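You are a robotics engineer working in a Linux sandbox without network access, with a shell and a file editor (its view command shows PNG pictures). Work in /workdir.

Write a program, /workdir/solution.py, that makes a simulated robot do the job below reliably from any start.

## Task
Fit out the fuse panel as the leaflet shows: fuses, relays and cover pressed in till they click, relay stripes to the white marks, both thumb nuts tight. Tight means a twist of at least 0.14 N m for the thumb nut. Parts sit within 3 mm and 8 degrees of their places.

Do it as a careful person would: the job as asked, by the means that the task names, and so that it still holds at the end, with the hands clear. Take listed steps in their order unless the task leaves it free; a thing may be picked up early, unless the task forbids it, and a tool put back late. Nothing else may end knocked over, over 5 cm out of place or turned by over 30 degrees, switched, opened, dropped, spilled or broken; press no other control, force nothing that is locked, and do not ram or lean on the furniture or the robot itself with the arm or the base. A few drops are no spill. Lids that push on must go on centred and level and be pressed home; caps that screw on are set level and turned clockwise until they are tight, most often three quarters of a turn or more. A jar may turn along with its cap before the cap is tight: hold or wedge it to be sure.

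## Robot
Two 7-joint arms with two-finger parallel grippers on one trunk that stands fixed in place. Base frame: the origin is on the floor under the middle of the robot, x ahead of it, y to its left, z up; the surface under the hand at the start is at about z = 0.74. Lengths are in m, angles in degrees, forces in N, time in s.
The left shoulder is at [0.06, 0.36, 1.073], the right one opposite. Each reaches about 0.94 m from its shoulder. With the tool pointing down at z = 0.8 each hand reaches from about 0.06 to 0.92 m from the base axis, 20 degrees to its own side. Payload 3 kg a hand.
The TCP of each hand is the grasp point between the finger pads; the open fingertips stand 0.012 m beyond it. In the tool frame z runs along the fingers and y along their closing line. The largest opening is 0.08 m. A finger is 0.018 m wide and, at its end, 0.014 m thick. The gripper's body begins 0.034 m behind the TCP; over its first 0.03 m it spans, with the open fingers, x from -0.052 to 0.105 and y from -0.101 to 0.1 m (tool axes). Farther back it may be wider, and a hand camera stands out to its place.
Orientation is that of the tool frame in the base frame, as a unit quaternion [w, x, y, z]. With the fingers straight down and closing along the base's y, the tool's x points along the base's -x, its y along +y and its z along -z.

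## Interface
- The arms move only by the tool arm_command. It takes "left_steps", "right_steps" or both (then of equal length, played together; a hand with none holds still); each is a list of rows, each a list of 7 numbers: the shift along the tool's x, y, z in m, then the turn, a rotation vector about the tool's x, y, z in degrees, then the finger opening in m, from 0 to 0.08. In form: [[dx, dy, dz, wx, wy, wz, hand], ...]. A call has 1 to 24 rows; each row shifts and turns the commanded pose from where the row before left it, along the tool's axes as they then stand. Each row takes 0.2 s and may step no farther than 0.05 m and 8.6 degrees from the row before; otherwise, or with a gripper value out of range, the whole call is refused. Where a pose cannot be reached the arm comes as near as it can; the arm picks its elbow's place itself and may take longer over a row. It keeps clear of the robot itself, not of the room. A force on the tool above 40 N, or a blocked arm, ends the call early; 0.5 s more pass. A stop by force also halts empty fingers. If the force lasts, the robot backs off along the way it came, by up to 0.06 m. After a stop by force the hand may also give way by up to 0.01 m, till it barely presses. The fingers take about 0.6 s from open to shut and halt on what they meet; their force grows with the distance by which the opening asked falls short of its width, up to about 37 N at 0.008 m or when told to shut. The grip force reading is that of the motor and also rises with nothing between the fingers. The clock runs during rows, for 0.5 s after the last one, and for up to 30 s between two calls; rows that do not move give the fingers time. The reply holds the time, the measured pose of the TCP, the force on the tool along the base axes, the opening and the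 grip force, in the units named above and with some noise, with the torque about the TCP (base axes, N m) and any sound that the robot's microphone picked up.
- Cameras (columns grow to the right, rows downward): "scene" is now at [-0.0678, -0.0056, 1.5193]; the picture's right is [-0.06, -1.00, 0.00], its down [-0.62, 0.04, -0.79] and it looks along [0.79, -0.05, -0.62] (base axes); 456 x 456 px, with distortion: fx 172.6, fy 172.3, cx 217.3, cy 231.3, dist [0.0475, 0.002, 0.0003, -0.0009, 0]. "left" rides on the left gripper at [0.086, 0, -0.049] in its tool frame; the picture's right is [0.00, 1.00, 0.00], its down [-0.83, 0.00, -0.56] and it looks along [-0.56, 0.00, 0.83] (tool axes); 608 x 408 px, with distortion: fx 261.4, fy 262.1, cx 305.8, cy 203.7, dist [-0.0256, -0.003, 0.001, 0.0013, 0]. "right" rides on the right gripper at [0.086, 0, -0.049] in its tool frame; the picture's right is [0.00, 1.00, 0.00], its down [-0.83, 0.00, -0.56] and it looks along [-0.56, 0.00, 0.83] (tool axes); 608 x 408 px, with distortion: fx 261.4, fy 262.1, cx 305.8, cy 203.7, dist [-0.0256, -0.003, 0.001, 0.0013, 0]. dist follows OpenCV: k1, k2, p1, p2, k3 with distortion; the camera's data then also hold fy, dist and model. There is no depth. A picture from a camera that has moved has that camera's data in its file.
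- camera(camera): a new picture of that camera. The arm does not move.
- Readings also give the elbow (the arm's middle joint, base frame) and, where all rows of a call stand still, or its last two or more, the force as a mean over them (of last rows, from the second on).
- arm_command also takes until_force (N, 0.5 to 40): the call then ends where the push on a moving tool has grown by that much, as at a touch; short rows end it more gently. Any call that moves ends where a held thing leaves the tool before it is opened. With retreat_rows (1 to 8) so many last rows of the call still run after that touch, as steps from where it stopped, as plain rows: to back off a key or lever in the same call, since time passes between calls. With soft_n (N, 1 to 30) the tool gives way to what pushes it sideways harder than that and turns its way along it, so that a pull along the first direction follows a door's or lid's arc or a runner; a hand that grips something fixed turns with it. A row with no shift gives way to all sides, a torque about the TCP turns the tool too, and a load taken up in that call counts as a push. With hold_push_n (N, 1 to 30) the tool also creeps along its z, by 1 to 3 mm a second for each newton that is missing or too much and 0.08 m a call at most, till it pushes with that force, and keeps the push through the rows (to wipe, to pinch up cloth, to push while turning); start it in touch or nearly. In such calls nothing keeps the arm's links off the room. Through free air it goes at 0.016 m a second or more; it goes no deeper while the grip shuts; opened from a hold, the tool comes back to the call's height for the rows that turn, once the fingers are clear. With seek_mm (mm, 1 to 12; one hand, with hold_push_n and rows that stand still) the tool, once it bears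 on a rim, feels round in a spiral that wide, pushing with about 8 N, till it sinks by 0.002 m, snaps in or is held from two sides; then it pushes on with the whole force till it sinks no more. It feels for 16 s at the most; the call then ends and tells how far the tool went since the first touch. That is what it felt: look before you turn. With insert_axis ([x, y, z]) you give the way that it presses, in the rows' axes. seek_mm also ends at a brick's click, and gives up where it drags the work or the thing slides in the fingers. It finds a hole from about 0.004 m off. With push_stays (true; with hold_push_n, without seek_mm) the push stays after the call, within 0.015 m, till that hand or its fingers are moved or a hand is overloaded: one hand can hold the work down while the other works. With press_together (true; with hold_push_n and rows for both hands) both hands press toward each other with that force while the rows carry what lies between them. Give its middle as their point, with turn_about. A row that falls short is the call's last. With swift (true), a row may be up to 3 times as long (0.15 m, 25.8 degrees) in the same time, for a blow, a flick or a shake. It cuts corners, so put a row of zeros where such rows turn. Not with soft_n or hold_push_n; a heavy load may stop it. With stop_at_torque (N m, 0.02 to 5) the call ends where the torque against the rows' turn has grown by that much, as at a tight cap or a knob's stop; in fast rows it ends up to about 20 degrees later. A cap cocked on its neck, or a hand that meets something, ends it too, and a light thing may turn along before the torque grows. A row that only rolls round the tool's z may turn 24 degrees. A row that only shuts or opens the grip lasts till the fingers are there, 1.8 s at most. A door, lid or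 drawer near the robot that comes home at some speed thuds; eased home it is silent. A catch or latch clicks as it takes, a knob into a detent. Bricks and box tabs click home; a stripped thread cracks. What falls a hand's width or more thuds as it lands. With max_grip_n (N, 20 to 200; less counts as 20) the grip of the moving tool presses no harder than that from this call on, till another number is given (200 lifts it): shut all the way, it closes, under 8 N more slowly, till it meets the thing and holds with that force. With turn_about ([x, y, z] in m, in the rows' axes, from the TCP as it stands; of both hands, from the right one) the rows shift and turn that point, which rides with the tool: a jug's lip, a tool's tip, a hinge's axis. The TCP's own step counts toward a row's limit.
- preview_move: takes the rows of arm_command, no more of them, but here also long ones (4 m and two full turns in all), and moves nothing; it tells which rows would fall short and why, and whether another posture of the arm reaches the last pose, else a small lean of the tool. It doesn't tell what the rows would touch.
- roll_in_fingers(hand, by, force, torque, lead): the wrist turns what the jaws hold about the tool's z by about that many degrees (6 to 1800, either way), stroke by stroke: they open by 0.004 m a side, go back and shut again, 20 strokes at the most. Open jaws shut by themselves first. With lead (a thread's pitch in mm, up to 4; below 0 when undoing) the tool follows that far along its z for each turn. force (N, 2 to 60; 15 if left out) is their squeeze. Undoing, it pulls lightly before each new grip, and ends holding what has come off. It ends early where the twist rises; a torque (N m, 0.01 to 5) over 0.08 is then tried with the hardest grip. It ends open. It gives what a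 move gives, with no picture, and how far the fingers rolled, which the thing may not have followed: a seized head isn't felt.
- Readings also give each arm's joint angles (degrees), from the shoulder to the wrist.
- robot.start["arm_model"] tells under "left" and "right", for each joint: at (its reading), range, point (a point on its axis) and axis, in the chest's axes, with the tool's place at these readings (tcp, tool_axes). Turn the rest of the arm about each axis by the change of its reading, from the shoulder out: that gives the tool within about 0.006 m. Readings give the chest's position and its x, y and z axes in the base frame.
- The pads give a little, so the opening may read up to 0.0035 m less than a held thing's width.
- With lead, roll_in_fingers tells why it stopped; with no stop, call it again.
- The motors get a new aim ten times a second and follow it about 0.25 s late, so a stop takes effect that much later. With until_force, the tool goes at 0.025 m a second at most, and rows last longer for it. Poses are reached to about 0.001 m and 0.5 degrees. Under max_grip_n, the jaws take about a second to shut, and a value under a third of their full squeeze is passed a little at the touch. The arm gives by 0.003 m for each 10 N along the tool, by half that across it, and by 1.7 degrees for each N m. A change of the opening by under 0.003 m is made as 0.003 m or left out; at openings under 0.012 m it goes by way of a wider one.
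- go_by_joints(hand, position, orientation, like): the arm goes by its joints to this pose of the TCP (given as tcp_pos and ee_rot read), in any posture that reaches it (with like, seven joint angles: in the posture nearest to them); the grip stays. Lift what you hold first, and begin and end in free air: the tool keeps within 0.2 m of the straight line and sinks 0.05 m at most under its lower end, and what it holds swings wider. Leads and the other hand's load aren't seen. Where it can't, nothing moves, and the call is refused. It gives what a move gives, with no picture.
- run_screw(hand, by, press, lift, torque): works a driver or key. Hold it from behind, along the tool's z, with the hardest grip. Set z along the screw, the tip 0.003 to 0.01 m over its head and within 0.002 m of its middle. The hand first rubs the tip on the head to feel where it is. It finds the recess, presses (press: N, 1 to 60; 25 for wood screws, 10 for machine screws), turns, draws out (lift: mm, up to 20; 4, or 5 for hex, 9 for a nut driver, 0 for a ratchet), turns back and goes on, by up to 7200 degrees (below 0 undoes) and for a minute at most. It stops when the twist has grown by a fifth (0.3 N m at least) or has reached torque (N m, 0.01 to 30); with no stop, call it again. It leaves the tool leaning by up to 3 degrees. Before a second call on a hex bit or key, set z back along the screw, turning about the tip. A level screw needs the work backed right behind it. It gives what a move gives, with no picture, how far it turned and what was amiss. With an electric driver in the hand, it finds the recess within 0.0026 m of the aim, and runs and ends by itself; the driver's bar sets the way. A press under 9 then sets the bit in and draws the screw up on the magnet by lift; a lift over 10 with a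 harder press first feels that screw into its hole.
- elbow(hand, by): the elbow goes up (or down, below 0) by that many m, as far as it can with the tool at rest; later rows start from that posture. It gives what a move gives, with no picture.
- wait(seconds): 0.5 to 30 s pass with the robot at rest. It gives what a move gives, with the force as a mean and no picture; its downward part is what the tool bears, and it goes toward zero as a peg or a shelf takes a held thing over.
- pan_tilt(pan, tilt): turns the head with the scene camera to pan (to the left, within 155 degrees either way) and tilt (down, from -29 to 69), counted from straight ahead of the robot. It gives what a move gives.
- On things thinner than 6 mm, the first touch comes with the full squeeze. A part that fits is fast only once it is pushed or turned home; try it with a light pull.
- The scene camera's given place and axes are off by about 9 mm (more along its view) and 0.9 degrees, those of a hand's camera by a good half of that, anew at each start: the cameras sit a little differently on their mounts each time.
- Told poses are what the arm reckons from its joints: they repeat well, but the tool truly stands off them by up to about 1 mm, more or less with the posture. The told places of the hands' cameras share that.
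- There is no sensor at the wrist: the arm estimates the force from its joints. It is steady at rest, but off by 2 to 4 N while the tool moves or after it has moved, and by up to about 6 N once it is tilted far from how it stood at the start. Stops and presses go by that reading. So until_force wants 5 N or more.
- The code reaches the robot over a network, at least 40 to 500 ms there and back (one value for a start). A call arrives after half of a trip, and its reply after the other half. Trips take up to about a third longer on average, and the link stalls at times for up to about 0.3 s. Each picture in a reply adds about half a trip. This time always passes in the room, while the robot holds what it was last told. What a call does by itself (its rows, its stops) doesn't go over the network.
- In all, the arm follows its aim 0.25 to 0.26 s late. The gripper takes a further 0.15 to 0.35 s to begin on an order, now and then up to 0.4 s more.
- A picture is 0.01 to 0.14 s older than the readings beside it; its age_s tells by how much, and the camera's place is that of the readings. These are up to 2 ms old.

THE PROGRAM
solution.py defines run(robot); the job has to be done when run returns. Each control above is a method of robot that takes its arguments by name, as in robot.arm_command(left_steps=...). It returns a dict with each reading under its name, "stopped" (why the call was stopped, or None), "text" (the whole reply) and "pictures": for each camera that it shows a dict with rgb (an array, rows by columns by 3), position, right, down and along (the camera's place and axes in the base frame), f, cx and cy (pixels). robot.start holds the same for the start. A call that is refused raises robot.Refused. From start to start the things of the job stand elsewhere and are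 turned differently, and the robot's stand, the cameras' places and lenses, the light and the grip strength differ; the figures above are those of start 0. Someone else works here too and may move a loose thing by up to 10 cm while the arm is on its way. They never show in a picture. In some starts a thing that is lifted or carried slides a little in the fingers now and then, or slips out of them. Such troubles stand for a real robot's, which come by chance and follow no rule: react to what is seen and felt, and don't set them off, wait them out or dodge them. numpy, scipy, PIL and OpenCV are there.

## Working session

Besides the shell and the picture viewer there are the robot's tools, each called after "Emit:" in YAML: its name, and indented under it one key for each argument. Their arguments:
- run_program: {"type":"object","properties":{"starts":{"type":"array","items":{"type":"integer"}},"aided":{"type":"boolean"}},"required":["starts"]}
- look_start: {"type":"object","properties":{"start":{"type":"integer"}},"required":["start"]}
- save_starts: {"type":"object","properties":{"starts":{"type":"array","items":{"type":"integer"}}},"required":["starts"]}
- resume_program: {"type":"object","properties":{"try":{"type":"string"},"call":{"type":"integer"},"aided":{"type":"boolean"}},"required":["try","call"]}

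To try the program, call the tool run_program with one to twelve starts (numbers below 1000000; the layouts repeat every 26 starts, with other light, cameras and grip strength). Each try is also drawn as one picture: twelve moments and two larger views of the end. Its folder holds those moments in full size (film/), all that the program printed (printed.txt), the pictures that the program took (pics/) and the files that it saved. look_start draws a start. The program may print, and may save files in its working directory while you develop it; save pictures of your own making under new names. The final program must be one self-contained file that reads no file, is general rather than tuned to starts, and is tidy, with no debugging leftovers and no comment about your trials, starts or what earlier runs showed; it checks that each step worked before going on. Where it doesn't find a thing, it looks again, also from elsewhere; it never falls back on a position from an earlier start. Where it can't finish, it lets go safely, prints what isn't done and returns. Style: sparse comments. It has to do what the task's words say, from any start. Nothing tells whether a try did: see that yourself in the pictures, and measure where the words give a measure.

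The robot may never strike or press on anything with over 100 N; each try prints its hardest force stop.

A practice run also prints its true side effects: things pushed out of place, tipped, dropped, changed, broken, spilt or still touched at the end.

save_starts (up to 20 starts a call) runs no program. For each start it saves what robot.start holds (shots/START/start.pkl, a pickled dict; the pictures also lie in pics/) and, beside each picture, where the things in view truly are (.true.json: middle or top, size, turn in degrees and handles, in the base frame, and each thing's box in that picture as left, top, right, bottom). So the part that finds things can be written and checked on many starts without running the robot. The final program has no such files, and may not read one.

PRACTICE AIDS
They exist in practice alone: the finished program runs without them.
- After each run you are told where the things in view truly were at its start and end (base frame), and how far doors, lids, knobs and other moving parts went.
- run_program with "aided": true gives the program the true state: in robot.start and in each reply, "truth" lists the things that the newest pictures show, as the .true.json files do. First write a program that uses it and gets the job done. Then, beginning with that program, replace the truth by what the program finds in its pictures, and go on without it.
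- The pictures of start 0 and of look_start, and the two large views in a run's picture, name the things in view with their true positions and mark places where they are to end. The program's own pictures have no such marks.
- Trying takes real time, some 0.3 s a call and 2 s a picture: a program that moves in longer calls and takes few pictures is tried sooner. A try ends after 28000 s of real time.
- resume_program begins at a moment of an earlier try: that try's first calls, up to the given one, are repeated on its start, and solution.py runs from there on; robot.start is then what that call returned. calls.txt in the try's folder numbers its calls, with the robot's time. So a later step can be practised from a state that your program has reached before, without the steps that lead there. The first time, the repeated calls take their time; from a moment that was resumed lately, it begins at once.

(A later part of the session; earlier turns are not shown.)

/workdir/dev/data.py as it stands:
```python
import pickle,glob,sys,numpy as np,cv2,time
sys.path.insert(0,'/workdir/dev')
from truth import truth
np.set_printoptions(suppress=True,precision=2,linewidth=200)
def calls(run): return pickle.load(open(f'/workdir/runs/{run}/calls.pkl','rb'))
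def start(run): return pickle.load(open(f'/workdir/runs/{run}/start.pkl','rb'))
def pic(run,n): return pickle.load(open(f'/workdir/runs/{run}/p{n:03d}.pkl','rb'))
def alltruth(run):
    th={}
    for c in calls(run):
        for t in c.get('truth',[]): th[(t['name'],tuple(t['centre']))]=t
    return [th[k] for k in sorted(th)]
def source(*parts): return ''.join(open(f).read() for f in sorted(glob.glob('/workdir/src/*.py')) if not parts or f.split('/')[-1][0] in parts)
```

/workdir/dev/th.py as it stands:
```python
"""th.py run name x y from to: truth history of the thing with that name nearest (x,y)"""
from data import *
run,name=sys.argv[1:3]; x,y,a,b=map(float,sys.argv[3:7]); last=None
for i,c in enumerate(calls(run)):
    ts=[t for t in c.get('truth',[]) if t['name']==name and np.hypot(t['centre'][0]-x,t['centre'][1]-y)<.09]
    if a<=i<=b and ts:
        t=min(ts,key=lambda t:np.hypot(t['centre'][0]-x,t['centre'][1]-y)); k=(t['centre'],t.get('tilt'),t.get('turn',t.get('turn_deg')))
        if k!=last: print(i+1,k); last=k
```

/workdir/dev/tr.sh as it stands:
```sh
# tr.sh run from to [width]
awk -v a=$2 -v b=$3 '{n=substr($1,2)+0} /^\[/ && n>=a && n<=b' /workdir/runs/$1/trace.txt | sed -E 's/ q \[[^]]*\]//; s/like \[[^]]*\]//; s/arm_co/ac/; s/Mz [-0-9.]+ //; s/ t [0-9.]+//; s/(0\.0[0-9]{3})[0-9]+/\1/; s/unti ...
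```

```bash
cd /workdir; sh dev/tr.sh 024_start9 775 895 230 | grep -vE 'picture|panel_off|go_by|stand_down|^\[8[3-8]' | cut -c1-200 | head -60; dev/py dev/th.py 024_start9 "green fuse" .89 .29 700 900
```

```text
[775] ac l 5 0.0 {'uf': 7} [0.4598, 0.0006, 0.7688] F [-1.1, -0.2, 0.3] w 0.0455 
[776] ac l 1 0.0665 [0.4599, 0.0007, 0.7688] F [-1.2, -0.1, 0.8] w 0.0665 
[777] ac l 4 0.0665 [0.4595, 0.0009, 0.8184] F [-0.1, 0.0, -0.4] w 0.0665 
[777] << fit = False
[777] >> fit green fuse 6
[777] >> inspect <green fuse m1.23 [883.9, 288.4, 744.3] z[0.2, 0.98, -0.0] x[-0.0, -0.0, -1.0] w0.0>
[778] ac l 3 0.0665 [0.4592, 0.0002, 0.8804] F [-0.2, -0.4, 0.5] w 0.0665 
[780] ac l 1 0.08 [0.8528, 0.3076, 0.839] F [-0.6, 1.6, -0.2] w 0.0801 
[781] ac l 1 0.08 [0.8528, 0.3076, 0.8391] F [-0.6, 1.7, 0.1] w 0.0801 
[783] ac l 2 0.08 [0.8521, 0.3083, 0.88] F [-3.1, 2.1, -0.2] w 0.0801 
[785] ac l 2 0.08 {'uf': 15} [0.8715, 0.3071, 0.8438] F [0.4, 1.8, 1.6] w 0.0801 
[786] ac l 1 0.08 [0.8715, 0.3071, 0.844] F [0.7, 1.7, 1.5] w 0.0801 
[787] << inspect = <green fuse m1.12 [883.8, 288.4, 744.3] z[0.21, 0.98, -0.0] x[-0.0, -0.0, -1.0] w0.0>
[787] grasp G(s-0.2 left T([880.3, 296.5, 757.6] yaw-56 tilt22) open54 <green fuse m0.00 [-3.0, -2.3, 15.6] z[0.64, 0.73, -0.23] x[0.38, -0.04, 0.93] w40.3>)
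[787] >> pick <green fuse m1.12 [883.8, 288.4, 744.3] z[0.21, 0.98, -0.0] x[-0.0, -0.0, -1.0] w0.0> G(s-0.2 left T([880.3, 296.5, 757.6] yaw-56 tilt22) open54 <green fuse m0.00 [-3.0, -2.3, 15.6] z[0.
[788] ac l 2 0.08 [0.8719, 0.3069, 0.8795] F [-1.8, -0.4, 0.8] w 0.0801 
[790] ac l 3 0.08 {'uf': 15} [0.8695, 0.3095, 0.7991] F [-1.4, 2.5, 1.3] w 0.0801 
[791] ac l 1 0.0543 [0.8694, 0.3096, 0.7988] F [-1.4, 2.7, 1.4] w 0.0539 
[792] ac l 1 0.0543 [0.8694, 0.3096, 0.7989] F [-1.3, 2.6, 1.6] w 0.0539 
[793] << follow <green fuse m1.12 [883.8, 288.4, 744.3] z[0.21, 0.98, -0.0] x[-0.0, -0.0, -1.0] w0.0> = <green fuse m0.85 [883.3, 289.8, 744.2] z[0.18, 0.98, -0.01] x[-0.01, -0.01, -1.0] w0.0>
[794] ac l 1 0.0543 {'uf': 15} [0.8731, 0.3047, 0.7811] F [-1.6, 1.2, 1.9] w 0.0539 
[795] ac l 7 0.0543 {'uf': 8} [0.8804, 0.2978, 0.7579] F [-0.6, 1.6, 2.9] w 0.0539 
[796] ac l 1 0.0543 [0.8793, 0.2976, 0.7575] F [-0.4, 1.2, 1.7] w 0.0539 
[797] ac l 1 0.0 {'max_grip_n': 20} [0.8801, 0.299, 0.7612] F [-1.3, 2.1, 6.3] w 0.0 
[798] ac l 1 0.0543 [0.8806, 0.2992, 0.7611] F [-1.5, -1.0, 0.5] w 0.0542 
[799] ac l 2 0.0543 [0.8675, 0.3096, 0.7949] F [-0.2, 1.1, -0.6] w 0.0542 
[799] !! SETBACK in pick <green fuse m1.12 [883.8, 288.4, 744.3] z[0.21, 0.98, -0.0] x[-0.0, -0.0, -1.0] w0.0> G(s-0.2 left T([880.3, 296.5, 757.6] yaw-56 tilt22) open54 <green fuse m0.00 [-3.0, -2.3,
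[800] >> fit green fuse 6
[800] >> inspect <green fuse m0.00 [883.8, 288.4, 744.3] z[0.21, 0.98, -0.0] x[-0.0, -0.0, -1.0] w0.0>
[802] ac l 1 0.08 [0.8393, 0.3678, 0.8907] F [-1.9, 0.9, 1.6] w 0.0801 
[803] ac l 1 0.08 [0.8393, 0.3678, 0.8908] F [-1.7, 0.8, 1.5] w 0.0801 
[806] ac l 1 0.08 [0.8326, 0.2599, 0.907] F [0.0, 1.0, 1.0] w 0.0801 
[809] ac l 1 0.08 [0.8549, 0.2892, 0.8396] F [-1.1, 0.3, 1.9] w 0.0801 
[812] ac l 1 0.08 [0.8753, 0.3209, 0.8394] F [-1.6, -0.6, 0.9] w 0.0801 
[813] << inspect = <green fuse m1.22 [892.0, 288.2, 744.4] z[0.13, 0.99, -0.0] x[0.0, -0.0, -1.0] w0.0>
[813] grasp G(s-1.6 left T([886.6, 298.1, 757.2] yaw127 tilt44) open61 <green fuse m0.00 [-0.8, 1.3, 16.9] z[-0.52, -0.69, -0.51] x[-0.69, -0.01, 0.72] w46.7>)
[813] >> pick <green fuse m1.22 [892.0, 288.2, 744.4] z[0.13, 0.99, -0.0] x[0.0, -0.0, -1.0] w0.0> G(s-1.6 left T([886.6, 298.1, 757.2] yaw127 tilt44) open61 <green fuse m0.00 [-0.8, 1.3, 16.9] z[-0.5
[815] ac l 4 0.08 {'uf': 15} [0.8686, 0.3227, 0.7903] F [0.4, 1.5, 1.7] w 0.0801 
[816] ac l 1 0.0607 [0.8685, 0.3232, 0.7899] F [0.1, 2.1, 2.2] w 0.0612 
[817] ac l 1 0.0607 [0.8685, 0.3232, 0.7899] F [0.1, 1.9, 2.4] w 0.0612 
[818] << follow <green fuse m1.22 [892.0, 288.2, 744.4] z[0.13, 0.99, -0.0] x[0.0, -0.0, -1.0] w0.0> = <green fuse m1.12 [892.6, 288.3, 744.4] z[0.13, 0.99, -0.0] x[-0.0, -0.0, -1.0] w0.0>
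[819] ac l 1 0.0607 {'uf': 15} [0.8777, 0.3113, 0.7752] F [-0.5, -0.2, 0.5] w 0.0612 
[820] ac l 7 0.0607 {'uf': 8} [0.8873, 0.2983, 0.7576] F [-1.7, 0.8, 1.3] w 0.0612 
[821] ac l 1 0.0607 [0.8873, 0.2984, 0.7563] F [-0.2, 1.5, 1.5] w 0.0612 
[822] ac l 1 0.0 {'max_grip_n': 20} [0.8874, 0.2985, 0.7568] F [0.4, 1.0, 1.4] w 0.0003 
[823] ac l 1 0.0607 [0.8874, 0.2985, 0.7568] F [0.4, 1.0, 1.4] w 0.0605 
[824] ac l 2 0.0607 [0.8684, 0.3233, 0.7893] F [-0.5, 0.3, 1.6] w 0.0605 
[824] !! SETBACK in pick <green fuse m1.22 [892.0, 288.2, 744.4] z[0.13, 0.99, -0.0] x[0.0, -0.0, -1.0] w0.0> G(s-1.6 left T([886.6, 298.1, 757.2] yaw127 tilt44) open61 <green fuse m0.00 [-0.8, 1.3, 1
[825] >> fit green fuse 6
[825] >> inspect <green fuse m0.00 [892.0, 288.2, 744.4] z[0.13, 0.99, -0.0] x[0.0, -0.0, -1.0] w0.0>
[827] ac l 1 0.08 [0.8473, 0.3672, 0.8909] F [0.1, -1.2, 0.7] w 0.0794 
[828] ac l 1 0.08 [0.8473, 0.3672, 0.891] F [0.0, -1.2, 0.6] w 0.0794 
[891] ac l 1 0.08 [0.8899, 0.2932, 0.839] F [-1.2, 0.7, 0.3] w 0.0794 
[892] << inspect = <green fuse m1.31 [920.1, 273.9, 744.6] z[-0.76, 0.65, -0.0] x[0.0, -0.0, -1.0] w0.0>
[892] grasp None
[892] !! SETBACK in fit green fuse 6 : there is no room to grip it
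[893] ac l 2 0.08 [0.8898, 0.2934, 0.8799] F [-0.4, 1.1, -0.6] w 0.0794 
[894] >> fit green fuse 6
[894] >> inspect <green fuse m1.31 [920.1, 273.9, 744.6] z[-0.76, 0.65, -0.0] x[0.0, -0.0, -1.0] w0.0>
701 ([0.885, 0.295, 0.744], 88, None)
797 ([0.893, 0.294, 0.744], 88, None)
822 ([0.916, 0.277, 0.744], 88, None)
```

```bash
cd /workdir; sh dev/tr.sh 024_start7 985 1086 200 | grep -E '>>|<<|!!|grasp|stopped' | grep -vE 'stand_down|>> (fit|inspect)' | cut -c1-190 | head -50; dev/py dev/th.py 024_start7 "yellow fuse" .78 -.02 0 1100; grep -h -B1 -E "above 40|[4-9][0-9] N" runs/024_start*/trace.txt | sed -E 's/ q \[[^]]*\]//' | cut -c1-200 | head -20
```

```text
[986] << follow <red fuse m1.20 [626.5, -52.2, 779.4] z[0.01, 1.0, -0.03] x[0.0, -0.03, -1.0] w0.0> = <red fuse m1.20 [626.6, -52.3, 779.4] z[-0.01, 1.0, -0.03] x[0.0, -0.03, -1.0] w0.0>
[992] << pick = left
[992] >> hand_over left
[995] << find_held <red fuse m0.00 [-7.8, 0.0, 11.8] z[1.0, -0.0, -0.0] x[0.0, 0.0, 1.0] w28.0> 0.2500 = <red fuse m0.75 [-7.6, -0.0, 12.3] z[1.0, -0.0, 0.0] x[-0.0, -0.0, 1.0] w28.0>
[1005] << find_held <red fuse m0.00 [1.6, 0.0, 15.2] z[0.14, -0.01, 0.99] x[0.99, 0.01, -0.14] w29.1> 0.2500 = <red fuse m1.07 [1.4, 0.0, 14.7] z[0.14, -0.01, 0.99] x[0.99, 0.01, -0.14] w29.
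[1005] << hand_over = right
[1005] >> press_in right red fuse 7
[1009] << find_held <red fuse m1.07 [1.4, 0.0, 14.7] z[0.14, -0.01, 0.99] x[0.99, 0.01, -0.14] w29.1> 0.2500 = <red fuse m0.97 [1.6, 0.0, 14.5] z[0.14, -0.01, 0.99] x[0.99, 0.01, -0.14] w29.
[1009] << panel_offset T([630.1, 25.5, 739.9] yaw180 tilt180) = [-0.03, -0.89, 0.27]
[1012] ac r 6 0.0 {'uf': 7} [0.6301, -0.0306, 0.8071] F [1.2, 2.8, 0.8] w 0.0281 stopped in row 5 (right hand): FORCE; 's line, as far along as the tool got
[1013] ac r 14 0.0 {'uf': 24} [0.6306, -0.0294, 0.7965] F [3.3, 2.6, -1.4] w 0.0281 heard: snap | stopped in row 14 (right hand): FORCE; 's line, as far along as the tool got
[1015] << press_in = <red fuse m0.65 [630.6, -28.8, 781.9] z[0.01, 0.0, -1.0] x[0.0, -1.0, -0.0] w0.0>
[1015] << fit = True
[1022] << inspect = <yellow fuse m1.19 [793.8, -22.0, 748.3] z[-0.85, -0.49, 0.2] x[-0.24, 0.02, -0.97] w0.0>
[1022] grasp G(s1.7 right T([788.3, -23.7, 761.0] yaw-157 tilt13) open49 <yellow fuse m0.00 [3.5, 2.7, 13.3] z[-0.92, 0.07, -0.38] x[-0.38, 0.03, 0.93] w34.7>)
[1022] >> pick <yellow fuse m1.19 [793.8, -22.0, 748.3] z[-0.85, -0.49, 0.2] x[-0.24, 0.02, -0.97] w0.0> G(s1.7 right T([788.3, -23.7, 761.0] yaw-157 tilt13) open49 <yellow fuse m0.00 [3.5, 
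[1027] << follow <yellow fuse m1.19 [793.8, -22.0, 748.3] z[-0.85, -0.49, 0.2] x[-0.24, 0.02, -0.97] w0.0> = <yellow fuse m1.36 [794.2, -22.6, 748.3] z[-0.84, -0.5, 0.2] x[-0.24, 0.01, -0.97
[1033] << pick = right
[1033] >> lay_down right
[1034] go_by_ r 0 [0.7591, -0.0054, 0.8241] F [-1.2, 3.3, 0.4] w 0.0 stopped (right hand): the held thing left the tool; the commanded pose is now the measured one
[1034] !! SETBACK in lay_down right : it slipped out of the fingers
[1048] << inspect = <yellow fuse m1.25 [764.7, -2.8, 748.7] z[-0.91, -0.33, -0.25] x[0.28, -0.03, -0.96] w0.0>
[1048] grasp None
[1048] >> drag <yellow fuse m1.25 [764.7, -2.8, 748.7] z[-0.91, -0.33, -0.25] x[0.28, -0.03, -0.96] w0.0> [-3.88, 14.49, 0.0] left T([760.9, -12.8, 767.7] yaw165 tilt15)
[1053] ac l 7 0.0 {'uf': 6} [0.7611, -0.0122, 0.7695] F [1.0, -3.0, 1.1] w 0.0 stopped in row 6 (left hand): FORCE; 's line, as far along as the tool got
[1056] << fit = False
[1063] << inspect = <yellow fuse m0.96 [764.6, -2.4, 748.5] z[-0.91, -0.31, -0.27] x[0.29, -0.01, -0.96] w0.0>
[1063] grasp None
[1063] !! SETBACK in fit yellow fuse 8 : there is no room to grip it
[1070] << inspect = <yellow fuse m1.23 [764.7, -2.5, 748.6] z[-0.91, -0.31, -0.29] x[0.3, -0.0, -0.95] w0.0>
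[1070] grasp None
[1070] >> drag <yellow fuse m1.23 [764.7, -2.5, 748.6] z[-0.91, -0.31, -0.29] x[0.3, -0.0, -0.95] w0.0> [14.49, -3.88, 0.0] right T([760.8, 7.6, 767.5] yaw-165 tilt15)
[1075] ac r 7 0.0 {'uf': 6} [0.7606, 0.0084, 0.7684] F [0.9, 1.3, -0.3] w 0.0 stopped in row 7 (right hand): FORCE; 's line, as far along as the tool got
[1078] << fit = False
[1085] << inspect = <yellow fuse m1.11 [764.3, -5.6, 744.2] z[-1.0, -0.04, -0.0] x[0.0, -0.0, -1.0] w0.0>
[1085] grasp None
[1085] !! SETBACK in fit yellow fuse 8 : there is no room to grip it
1 ([0.788, -0.024, 0.75], 101, None)
1031 ([0.789, -0.023, 0.75], 101, None)
1032 ([0.789, -0.023, 0.764], 101, None)
1033 ([0.786, -0.028, 0.802], 101, None)
1034 ([0.759, -0.006, 0.746], 74, None)
1053 ([0.759, -0.006, 0.746], 75, None)
1055 ([0.759, -0.005, 0.748], 84, None)
1056 ([0.759, -0.006, 0.746], 73, None)
1075 ([0.758, -0.006, 0.747], 82, None)
1076 ([0.758, -0.005, 0.744], 88, None)
[328]   arm_co l 1 0.0 {'until_force': 15} t 621.4 [0.6301, 0.0529, 0.8226] F [-1.1, 0.1, 2.0] Mz -0.38 w 0.0  
[329]   arm_co l 16 0.0 {'until_force': 34} t 624.7 [0.631, 0.0511, 0.8073] F [-2.4, -1.1, 1.9] Mz -0.3 w 0.0  heard: snap | stopped in row 13 (left hand): the force on the tool passed its limit at 43
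--
[99]   arm_co l 1 0.0 {'until_force': 15} t 195.6 [0.7564, 0.1035, 0.8244] F [0.5, -0.3, 1.0] Mz 0.13 w 0.0  
[100]   arm_co l 16 0.0 {'until_force': 34} t 198.3 [0.7573, 0.1031, 0.8086] F [-0.4, -1.1, 2.9] Mz 0.12 w 0.0097  heard: snap | stopped in row 11 (left hand): the force on the tool passed its limit a
--
[692]   arm_co l 1 0.0 {'until_force': 15} t 1186.6 [0.6796, 0.0145, 0.8235] F [1.6, -0.9, 2.0] Mz 0.06 w 0.0  
[693]   arm_co l 16 0.0 {'until_force': 34} t 1190.7 [0.682, 0.0125, 0.7945] F [0.9, 0.5, 4.6] Mz 0.03 w 0.0  stopped in row 16 (left hand): the force on the tool passed its limit at 40 N (the reading
--
[132]   arm_co l 1 0.0 {'until_force': 15} t 293.9 [0.707, 0.1529, 0.8245] F [0.0, 0.8, 0.2] Mz -0.01 w 0.0  
[133]   arm_co l 16 0.0 {'until_force': 34} t 297.0 [0.7074, 0.1524, 0.8075] F [-0.2, 1.1, 0.2] Mz -0.06 w 0.0096  heard: snap | stopped in row 11 (left hand): the force on the tool passed its limit a
--
[629]   arm_co l 1 0.0 {'until_force': 15} t 1284.7 [0.6288, 0.0859, 0.8238] F [0.5, 0.9, 2.1] Mz 0.08 w 0.0  
[630]   arm_co l 16 0.0 {'until_force': 34} t 1288.7 [0.6308, 0.0851, 0.7936] F [0.2, -0.9, 1.2] Mz 0.0 w 0.0098  stopped in row 16 (left hand): the force on the tool passed its limit at 40 N (the rea
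--
[857]   arm_co l 1 0.0 {'until_force': 15} t 1716.0 [0.6293, 0.042, 0.823] F [0.4, 0.3, 1.7] Mz 0.14 w 0.0  
[858]   arm_co l 16 0.0 {'until_force': 34} t 1720.2 [0.6298, 0.0351, 0.7882] F [-0.2, -2.1, 1.9] Mz 0.01 w 0.01  stopped in row 16 (left hand): the force on the tool passed its limit at 40 N (the rea
--
[952]   arm_co l 1 0.0 {'until_force': 15} t 1901.5 [0.629, 0.0208, 0.8234] F [2.1, 0.9, 0.5] Mz 0.04 w 0.0  
[953]   arm_co l 16 0.0 {'until_force': 34} t 1904.9 [0.6299, 0.0208, 0.7935] F [-0.3, 0.8, 1.5] Mz -0.01 w 0.0036  stopped in row 12 (left hand): the force on the tool passed its limit at 42 N (the r
```

```bash
cd /workdir; wc -l src/*.py; ls runs | tail -20
```

```text
   100 src/a_head.py
   154 src/b_arm.py
   235 src/c_shapes.py
   361 src/d_view.py
   290 src/e_find.py
   348 src/f_plan.py
   504 src/g_job.py
  1992 total
022_start1
022_start12
022_start13
022_start15
022_start16
022_start19
022_start2
022_start22
022_start23
023_start0
023_start3
023_start4
023_start5
023_start6
024_start0
024_start10
024_start6
024_start7
024_start8
024_start9
```

```bash
cd /workdir; cat src/f_plan.py
```

```text
# ---------------------------------------------------------------- planning

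class Seat:
    """A part's place on the panel: x, y, z of its body's middle, and its yaw.

    Heights over that: entry, where it first can touch the panel; mouth, below which it has found its way
    in; proud, where the hand may let go. play: how far off it may be offered. All in mm.
    """

    def __init__(self, name, kind, place, yaw, entry, mouth, proud, play):
        self.name, self.kind = name, kind
        self.pose = shift(np.multiply(place, MM)) @ turn(Z, yaw) @ UPRIGHT
        self.entry, self.mouth, self.proud, self.play = entry * MM, mouth * MM, proud * MM, play * MM

    def bears(self, pose):
        """Whether a part at this pose in the panel's frame stands in the seat or in its mouth."""
        x, y, z = spot(pose) - spot(self.pose)
        sideways, upward = {'link': (2 * MM, 2.5 * MM), 'nut': (3.5 * MM, 13 * MM)}.get(self.kind.family, (0.01, 0.014))
        angle = apart(pose, self.pose @ self.kind.alike)[1].min()
        return np.hypot(x, y) < sideways and -0.01 < z < upward and angle < 15


# In the leaflet's order.
SEATS = [
    *[Seat(f'{colour} relay {i + 1}', RELAYS[colour], (*RELAY_SOCKETS[i], 44), 90, 10, 9.6, 0, 2)
      for i, colour in enumerate(('black', 'blue', 'black', 'brown'))],
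    *[Seat(f'{colour} fuse {i + 1}', FUSES[colour], (*FUSE_SLOTS[i], 44.5), 90, 10.5, 10.8, 0, 2.3)
      for i, colour in enumerate(('green', 'yellow', 'orange', 'yellow', 'blue', 'green', 'red', 'yellow'))],
    Seat('main link', MAIN_LINK, (*np.mean(STUDS, 0), 30.5), 0, 11, 7.8, 5, 1.4),
    *[Seat(f'thumb nut {i + 1}', THUMB_NUT, (*stud, 40.5), 0, 8, 10, 5, 1.4) for i, stud in enumerate(STUDS)],
    Seat('fuse cover', FUSE_COVER, (0, 0, 41), 90, 35, 4.8, 0, 2.3)]

BODY_CLOUD = np.vstack([HAND.skin(0.016), WRIST.skin(0.06)])
PAD = grid(np.r_[-7.5:8:3], [0], np.r_[-4.5:12:1]) * MM
LEANS = np.vstack([downward(0, np.arange(-42, 21, 2)), downward() @ turn(X, [-22, -11, 11, 22])])
HOVER = 0.045
EASY_GRIP, HOPELESS = 1.8, -9
Grasp = collections.namedtuple('Grasp', 'score arm tool opening load grip askew')


def finger_cloud(opening):
    return np.vstack([finger_boxes(opening).skin(0.01), finger_tips(opening).skin(0.0036)])


def grasps(part, face, half, askew):
    """Tool poses that put the pads on a pair of the part's faces."""
    target, tools = part.pose @ face, []
    line = target[:3, 1]
    lines = [line, unit(line * [1, 1, 0])][:1 + (abs(line[2]) > 0.08)]
    offsets = {'nut': [0], 'link': [0, 8, -8], 'cover': [22, -22, 60, -60]}.get(
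        part.kind.family, [0, 5, -5] if askew else [0, 2.5, -2.5, 5, -5, 8.5, -8.5, 10.5, -10.5])
    bites = [-4, 2, 5, 9.3] if askew else [-12, -9, -6, -3, 0, 2, 4, 5.5, 7, 8.2, 9.3]
    if part.kind is MAIN_LINK:
        bites = [5.5, 9.3]
    if askew:
        skews = span(45, 15) if part.kind.family in ('fuse', 'relay') else [0]
        lines = [(turn(Z, heading(line) + skew) @ turn(Y, slant))[:3, 0] for skew, slant in grid(skews, [0, -7, 7])]
    for closing in [side * line for line in lines for side in (1, -1)]:
        down = unit(closing * closing[2] - Z)
        base = frame(np.c_[np.cross(closing, down), closing, down], spot(target))
        local = inverse(base) @ target
        square = (np.degrees(np.arctan2(local[2, 0], local[0, 0])) + 45) % 90 - 45
        pitches = [square] + [pitch for pitch in range(-40, 21, 10) if abs(pitch - square) > 4]
        pitch, along, bite = grid([-42, -30, -15, 0, 14, 23] if askew else pitches, offsets, bites).T
        depth = (8 - bite) * MM - np.abs(local[2, :3]) @ half
        tools.append(base @ shift(np.c_[along * MM, 0 * along, depth]) @ turn(Y, -pitch) @ shift(-8 * MM * Z))
    return np.vstack(tools)


def kept_above(tools, floor, opening):
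    """The tool poses with their fingertips raised to the floor, each only once."""
    sunk = np.maximum(floor - carry(tools, finger_tips(opening).corners().reshape(-1, 3))[..., 2].min(1), 0)
    down = unit(tools[:, :3, 1] * tools[:, 2:3, 1] - Z)
    tools = shift(sunk[:, None] * down / down[:, 2:]) @ tools
    return tools[np.unique(np.round(tools[:, :3] * [50, 50, 50, 1000]).reshape(-1, 12), True, axis=0)[1]]


def pad_areas(tools, target, half):
    """In mm2, how much of the box's faces the worse-placed pad meets."""
    margins = half - np.abs(carry(inverse(target) @ tools[:, None], PAD + np.reshape([1, -1], (2, 1, 1)) * half[1] * Y))
    return 3 * (ramp(margins[..., 0], -MM, MM) * ramp(margins[..., 2], -MM, MM)).sum(2).min(1)


def end_on(held):
    """Whether a pad bears on the end that goes in; blades can bite into it and cling."""
    return np.abs(held[..., 1, 2]) > 0.5


def squared(held, face):
    """The part's pose in the tool's frame once the jaws have centred it."""
    target = held @ face
    line = target[:3, 1] * np.sign(target[1, 1])
    return frame((spin(np.cross(line, Y)) @ target)[:3, :3], spot(target) * [1, 0, 1]) @ inverse(face)


def best_lean(kind, held):
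    """For loads: how far they are left from lying properly, in degrees, and the lean of the tool for that."""
    misfit = degrees_from(-((LEANS[:, None] @ held)[..., 2, :3] @ kind.downs.T).min(-1))
    return misfit.min(0), LEANS[misfit.argmin(0)]


def handover(load, margin=0.0):
    """The taking hand's pose in the giving hand's frame, to hold the load by its head; None if it can't."""
    kind, axis = load.kind, load.pose[:3, 2]
    angle = degrees_from(axis[2])
    if angle < 84 or abs(axis[1]) > 0.15 or (axis[0] < 0 and angle < 170) or kind is MAIN_LINK:
        return None
    across = unit(np.cross(axis, Y))
    head = frame(np.c_[across, np.cross(axis, across), axis], spot(load.pose) - kind.half[2] * axis)
    if kind is THUMB_NUT:
        return head @ turn(Z, 90) @ shift(-2 * MM * Z) if angle > 170 else None
    if kind.family != 'relay' and abs(load.pose[1, 1]) < 0.9:
        return None
    takers = head @ shift(-np.outer([3, 4, 5], Z) * MM) @ turn(Y, -max(98 - angle, 0))
    gaps = (finger_boxes(load.width) + finger_tips(load.width)).gaps(takers, finger_cloud(load.width + 0.006))
    return takers[np.argmax(gaps > min(2 * MM, gaps.max() - 1e-6))] if gaps.max() > 1.2 * MM + margin else None


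class Planner:
    def __init__(self, bench, arms):
        self.bench, self.arms = bench, arms

    def room(self, tools, opening, without=None, load=None):
        """For each tool pose, the least gap between the hand, with its load, and the things on the table."""
        obstacles, table = self.bench.obstacles(without), self.bench.table
        fingers = finger_cloud(opening)
        if load is not None:
            fingers = np.vstack([fingers, load.boxes.skin(0.015)])
        lowest = [carry(tools, cloud)[..., 2].min(1) - table for cloud in (fingers, BODY_CLOUD)]
        return np.min([obstacles.gaps(tools, fingers, 0.03), obstacles.gaps(tools, BODY_CLOUD, 0.035) - 4 * MM,
                       np.maximum(5 * lowest[0], lowest[0]), lowest[1] - 3 * MM], 0)

    def seating(self, arm, load, seat, margin=-1.5 * MM):
        """The load's pose at its seat, turned to suit the arm; None if this grip can't put it there."""
        kind = load.kind
        if degrees_from(load.pose[2, 2]) > (4 if kind is THUMB_NUT else 16):
            return None
        if abs(spot(load.pose)[0] - kind.off_centre) > 0.012 or kind.family == 'fuse' and abs(load.pose[1, 1]) < 0.9:
            return None
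        places = self.bench.panel @ seat.pose @ kind.alike
        tools = shift(seat.proud * Z) @ places @ inverse(load.pose)
        postures, strain = arm.chain.solve(tools)
        if kind is THUMB_NUT:
            strain += [0.05 * abs(arm.free_roll(posture)[0] - 10) for posture in postures]
        strain[np.minimum(self.room(tools, load.width), self.room(tools, load.width + 0.008)) < margin] = np.inf
        best = strain.argmin()
        return places[best] if np.isfinite(strain[best]) else None

    def stance(self, seat):
        """An arm and the pose in which it would hold a part in the seat."""
        kind, place = seat.kind, self.bench.panel @ seat.pose
        load = Part(kind, shift([kind.off_centre, 0, kind.half[2] + 3 * MM]), width=2 * kind.half[1])
        for arm in sorted(self.arms, key=lambda arm: -arm.sign * spot(place)[1]):
            if (seating := self.seating(arm, load, seat, -np.inf)) is not None:
                return arm, seating @ inverse(load.pose)
        raise Setback('it is out of reach')

    def can_finish(self, arm, load, seat):
        """Whether the load can go to its seat from this grip, at once or by way of the other hand."""
        if self.seating(arm, load, seat, -0.3 * MM) is not None:
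            return True
        taker = handover(load)
        other = self.arms[arm is self.arms[0]]
        return taker is not None and self.seating(
            other, Part(load.kind, inverse(taker) @ load.pose, width=load.width), seat) is not None

    def assess(self, part, grip, tools, failed, askew):
        """Those of the tool poses that will do for this grip, as grasps for either arm."""
        kind, (face, half), options = part.kind, grip, []
        floor = self.bench.table - 0.5 * MM if kind is MAIN_LINK else self.bench.floor(spot(part.pose)) + 1.8 * MM
        tools = kept_above(tools, floor, 2 * half[1] + 0.014)
        areas, held = pad_areas(tools, part.pose @ face, half), inverse(tools) @ part.pose
        x, y, z = np.moveaxis(np.abs(carry(held, kind.shape.boxes.skin(0.004))), -1, 0)
        widths = np.where(kind is THUMB_NUT, 2 * half[1], 2 * (y * (x < 0.011) * (z < 0.0126)).max(1))
        skews = degrees_from(np.abs((held @ face)[:, 1, 1]))
        keep = (areas > 16) & (widths < 2 * half[1] + (5 + 0.7 * skews) * MM)
        tools, areas, held, widths, skews = (a[keep] for a in (tools, areas, held, widths, skews))
        rooms = np.empty((3, len(tools)))
        for width in np.unique(np.round(widths, 3)):
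            alike = np.round(widths, 3) == width
            rooms[:, alike] = [self.room(tools[alike], width + 2 * gap, part) / MM for gap in (0.007, 0.003, 0)]
        rooms = np.minimum(rooms[:2], rooms[2])
        usable = np.flatnonzero(rooms.max(0) > -3)
        if not len(usable):
            return options
        ease = 0.4 * np.minimum(rooms, 4) + np.minimum(rooms, 0) + [[0.6], [0]]
        scores = (ease.max(0) + 0.6 * np.log2(np.minimum(areas, 160) / 25) - degrees_from(-tools[:, 2, 2]) / 40
                  - skews / 40 - 15 * np.abs(spot(held)[:, 0] - kind.off_centre) - best_lean(kind, held)[0] / 25
                  - end_on(held) * (0.6 + 0.7 * spot(face).any()))
        for pose in failed:
            distance, angle = apart(tools, pose)
            scores -= 1.5 * (distance < 0.02) * (angle < 25)
        _, first, group = np.unique(np.round(8 * tools[usable, :3, 1:3]).reshape(-1, 6), True, True, axis=0)
        for arm in self.arms:
            totals = scores[usable] - 0.4 * arm.chain.solve(tools[usable[first]])[1][group.ravel()]
            for i in np.argsort(-totals)[:min(np.isfinite(totals).sum(), 600)]:
                total, i = totals[i], usable[i]
                load = Part(kind, held[i], width=widths[i]) if askew else Part(
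                    kind, squared(held[i], face), width=2 * half[1])
                options.append(Grasp(total, arm, tools[i], widths[i] + (0.014, 0.006)[ease[:, i].argmax()], load,
                                     grip, askew))
        return options

    def options(self, part, failed, askew):
        """Ways to pick the part up, square to its faces or askew; the best first."""
        options = [option for grip in part.kind.grips if abs((part.pose @ grip[0])[2, 1]) < 0.6
                   for option in self.assess(part, grip, grasps(part, *grip, askew), failed, askew)]
        return sorted(options, key=lambda option: -option.score)

    def varied(self, part, options, failed):
        """The grasps together with chance variants of the best ones; the best first."""
        chance, tip = np.random.default_rng(0), shift(0.01 * Z)
        for spread in (1, 0.6, 0.4):
            options = sorted(options, key=lambda option: -option.score)
            for grip in part.kind.grips:
                leaders = [option for option in options if option.grip is grip][:16]
                if leaders and leaders[0].score > options[0].score - 2.5:
                    steps = spread * chance.normal(size=(250, 6)) * [0.0025, 0.001, 0.0015, 0.05, 0.06, 0.1]
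                    tools = np.resize([option.tool for option in leaders], (250, 4, 4)) @ tip
                    tools = tools @ shift(steps[:, :3]) @ spin(steps[:, 3:]) @ inverse(tip)
                    options += self.assess(part, grip, tools, failed, True)
        return sorted(options, key=lambda option: -option.score)

    @staticmethod
    def reachable(grasp):
        return np.isfinite(grasp.arm.chain.solve(np.array([grasp.tool @ shift(-HOVER * Z), grasp.tool]))[1]).all()

    def grasp(self, part, seat=None, failed=()):
        """The best way to pick the part up, if possible one that leads on to the seat; None if there is none."""
        square = self.options(part, failed, False)
        best = next(filter(self.reachable, square[:60]), None)
        if best is None or best.score < EASY_GRIP:
            best = next(filter(self.reachable, self.varied(
                part, square + self.options(part, failed, True), failed)[:100]), best)
        onward = (option for option in square if seat and best and option.score > best.score - 2.2
                  and (option.load.pose[2, 2] > 0.95 or handover(option.load, 2 * MM) is not None))
        return next((option for option in itertools.islice(onward, 40)
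                     if self.reachable(option) and self.can_finish(option.arm, option.load, seat)), best)

    def grip_ease(self, part):
        grasp = self.grasp(part)
        return min(grasp.score, EASY_GRIP) if grasp else HOPELESS

    def crowded(self, part):
        """Whether the parts that go in before it would leave too little room to pick this one up."""
        bench = copy.copy(self.bench)
        turn_comes = max(i for i, seat in enumerate(SEATS) if seat.kind is part.kind)
        bench.fitted = [Part(seat.kind, bench.panel @ seat.pose) for seat in SEATS[:turn_comes]]
        if all(other.boxes.clearance(spot(part.pose)) > 0.125 for other in bench.fitted):
            return False
        later = Planner(bench, self.arms).grip_ease(part)
        return later < 0 or later < self.grip_ease(part) - 0.5

    def blocker(self, part):
        """A loose neighbour that is in the way of gripping the part and can be moved."""
        bench, ease = copy.copy(self.bench), self.grip_ease(part)
        for other in self.bench.loose:
            if other is not part and other.kind is not MAIN_LINK and other.boxes.clearance(spot(part.pose)) < 0.11:
                bench.loose = [thing for thing in self.bench.loose if thing is not other]
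                if min(Planner(bench, self.arms).grip_ease(part), self.grip_ease(other)) > ease + 0.8:
                    return other

    def slide(self, part, ease):
        """A free way along the table that leaves the part easier to grip, with an arm and a fingertip hold for it."""
        obstacles, cloud, bench = self.bench.obstacles(part), part.boxes.skin(0.005), copy.copy(self.bench)
        bench.loose = [other for other in bench.loose if other is not part]
        paths = shift(turn(Z, np.arange(0, 360, 15))[:, None, :3, 0] * np.arange(0, 0.081, 0.005)[:, None])
        gaps = obstacles.gaps(paths.reshape(-1, 4, 4), cloud).reshape(paths.shape[:2])
        free = np.minimum.accumulate(gaps, 1) > min(gaps[0, 0], 0) - 2.5 * MM
        ways, gaps = (a[:, 3::2][free[:, 3::2]] for a in (spot(paths), gaps))
        promise = gaps - 0.1 * length(ways) - 0.4 * np.maximum(length((spot(part.pose) + ways)[:, :2]) - 0.8, 0)
        tried, best = np.empty((0, 3)), None
        for way in ways[np.argsort(-promise)]:
            if len(tried) < 10 and (length(tried - way) > 0.009).all() and (hold := self.fingertip_hold(part, way)):
                tried = np.vstack([tried, way])
                gain = Planner(bench, self.arms).grip_ease(Part(part.kind, shift(way) @ part.pose)) - ease
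                if gain > 0.8 or ease == HOPELESS:
                    ease, best = ease + gain - 0.6, (way, *hold)
        return best

    def fingertip_hold(self, part, way):
        """An arm and a pose in which its shut fingertips can bear on the part's top all along the way."""
        up = np.abs(part.pose[2, :3]).argmax()
        top = spot(part.pose) + part.pose[:3, up] * np.sign(part.pose[2, up]) * part.kind.half[up]
        leans = np.vstack([downward(0, [0, -15, 15, -30, 30]), downward() @ turn(X, [-15, 15, -30, 30])])
        tools = (turn(Z, np.arange(0, 360, 15))[:, None] @ leans).reshape(-1, 4, 4)
        tips = carry(tools, finger_tips(0).corners().reshape(-1, 3))
        lowest = tips[..., 2:] < tips[..., 2:].min(1, keepdims=True) + 0.5 * MM
        tools = shift(top - (tips * lowest).sum(1) / lowest.sum(1)) @ tools
        room = np.min([self.room(shift(share * way) @ tools, 0, part) for share in (0, 0.5, 1)], 0)
        tools, room = tools[room > 0], room[room > 0]
        holds = []
        for arm in self.arms * bool(len(tools)):
            strain = np.maximum(*(arm.chain.solve(shift(offset) @ tools)[1] for offset in (way, HOVER * Z)))
            costs = 0.4 * strain + degrees_from(-tools[:, 2, 2]) / 40 - np.minimum(room / MM, 6) / 3
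            holds.append((costs.min(), arm, tools[costs.argmin()]))
        cost, *hold = min(holds, key=lambda hold: hold[0], default=[np.inf])
        return hold if np.isfinite(cost) else None

    def siding(self, arm):
        """A tool pose that puts the load down in the clear, lying the way that is easiest to take up."""
        load = arm.load
        lean = best_lean(load.kind, load.pose[None])[1][0]
        cloud = load.boxes.skin(0.015)
        lowest = carry(lean, np.vstack([cloud, finger_cloud(load.width + 0.02), BODY_CLOUD]))[:, 2].min()
        x, y, yaw = grid(np.r_[0.40:0.55:0.02], span(0.4, 0.02), range(0, 360, 30)).T
        tools = shift(np.c_[x, y, 0 * x + self.bench.table + MM - lowest]) @ turn(Z, yaw) @ lean
        costs = 4 * np.hypot(3 * (x - 0.46), y) - 60 * self.bench.obstacles().gaps(tools, cloud)
        costs += (tools @ load.pose)[:, 0, 2]
        best = np.argsort(costs)
        tools, costs = (a[np.r_[best[:40], best[40:1000:16]]] for a in (tools, costs))
        postures, strain = arm.chain.solve(tools)
        costs += 0.4 * strain + 10 * (self.room(tools, load.width + 0.02) < 0)
        return tools[costs.argmin()]

    def lookouts(self, point, distance):
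        """An arm and two poses from which its camera sees the point well, from different sides."""
        yaw, pitch = grid(range(0, 360, 30), [0, -22, 12]).T
        fixtures, best = self.bench.fixtures(), (np.inf, None, None)
        ring = point + grid([-0.015, 0.015], [-0.015, 0.015], [0.005])
        for arm in self.arms:
            tools = aimed(arm, point, distance, yaw, pitch)
            postures, strain = arm.chain.solve(tools)
            eyes = spot(tools @ arm.camera.mount)
            hidden = np.array([fixtures.hide(ring, eye).any(0).mean() for eye in eyes])
            costs = np.where(self.room(tools, 0.08) > 0.015, 0.5 * strain + np.abs(pitch) / 40 + 2 * hidden, np.inf)
            rays = unit(eyes - point)
            pairs = costs + costs[:, None] + np.abs(degrees_from(rays @ rays.T) - 55) / 10
            pairs += 0.02 * np.abs(postures - arm.joints).sum(1)[:, None]
            order = list(np.unravel_index(pairs.argmin(), pairs.shape))
            if pairs.min() < best[0]:
                best = pairs.min(), arm, tools[order]
        if best[1] is None:
            raise Setback('it is out of reach')
        return best[1:]

    def clear_swing(self, arm, postures):
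        """Whether the hand stays clear while the joints go evenly from each posture to the next."""
        path = np.vstack([np.linspace(a, b, int(np.abs(b - a).max() / 0.06) + 4) for a, b in zip(postures, postures[1:])])
        return self.room(arm.chain.forward(path)[0], arm.width, load=arm.load).min() > 0.018


def aimed(arm, point, distance, yaw, pitch):
    """The tool pose that has the point in the middle of the camera's picture."""
    camera = downward(yaw, pitch) @ arm.camera.mount
    return shift(point - distance * camera[..., :3, 2] - spot(camera)) @ downward(yaw, pitch)
```

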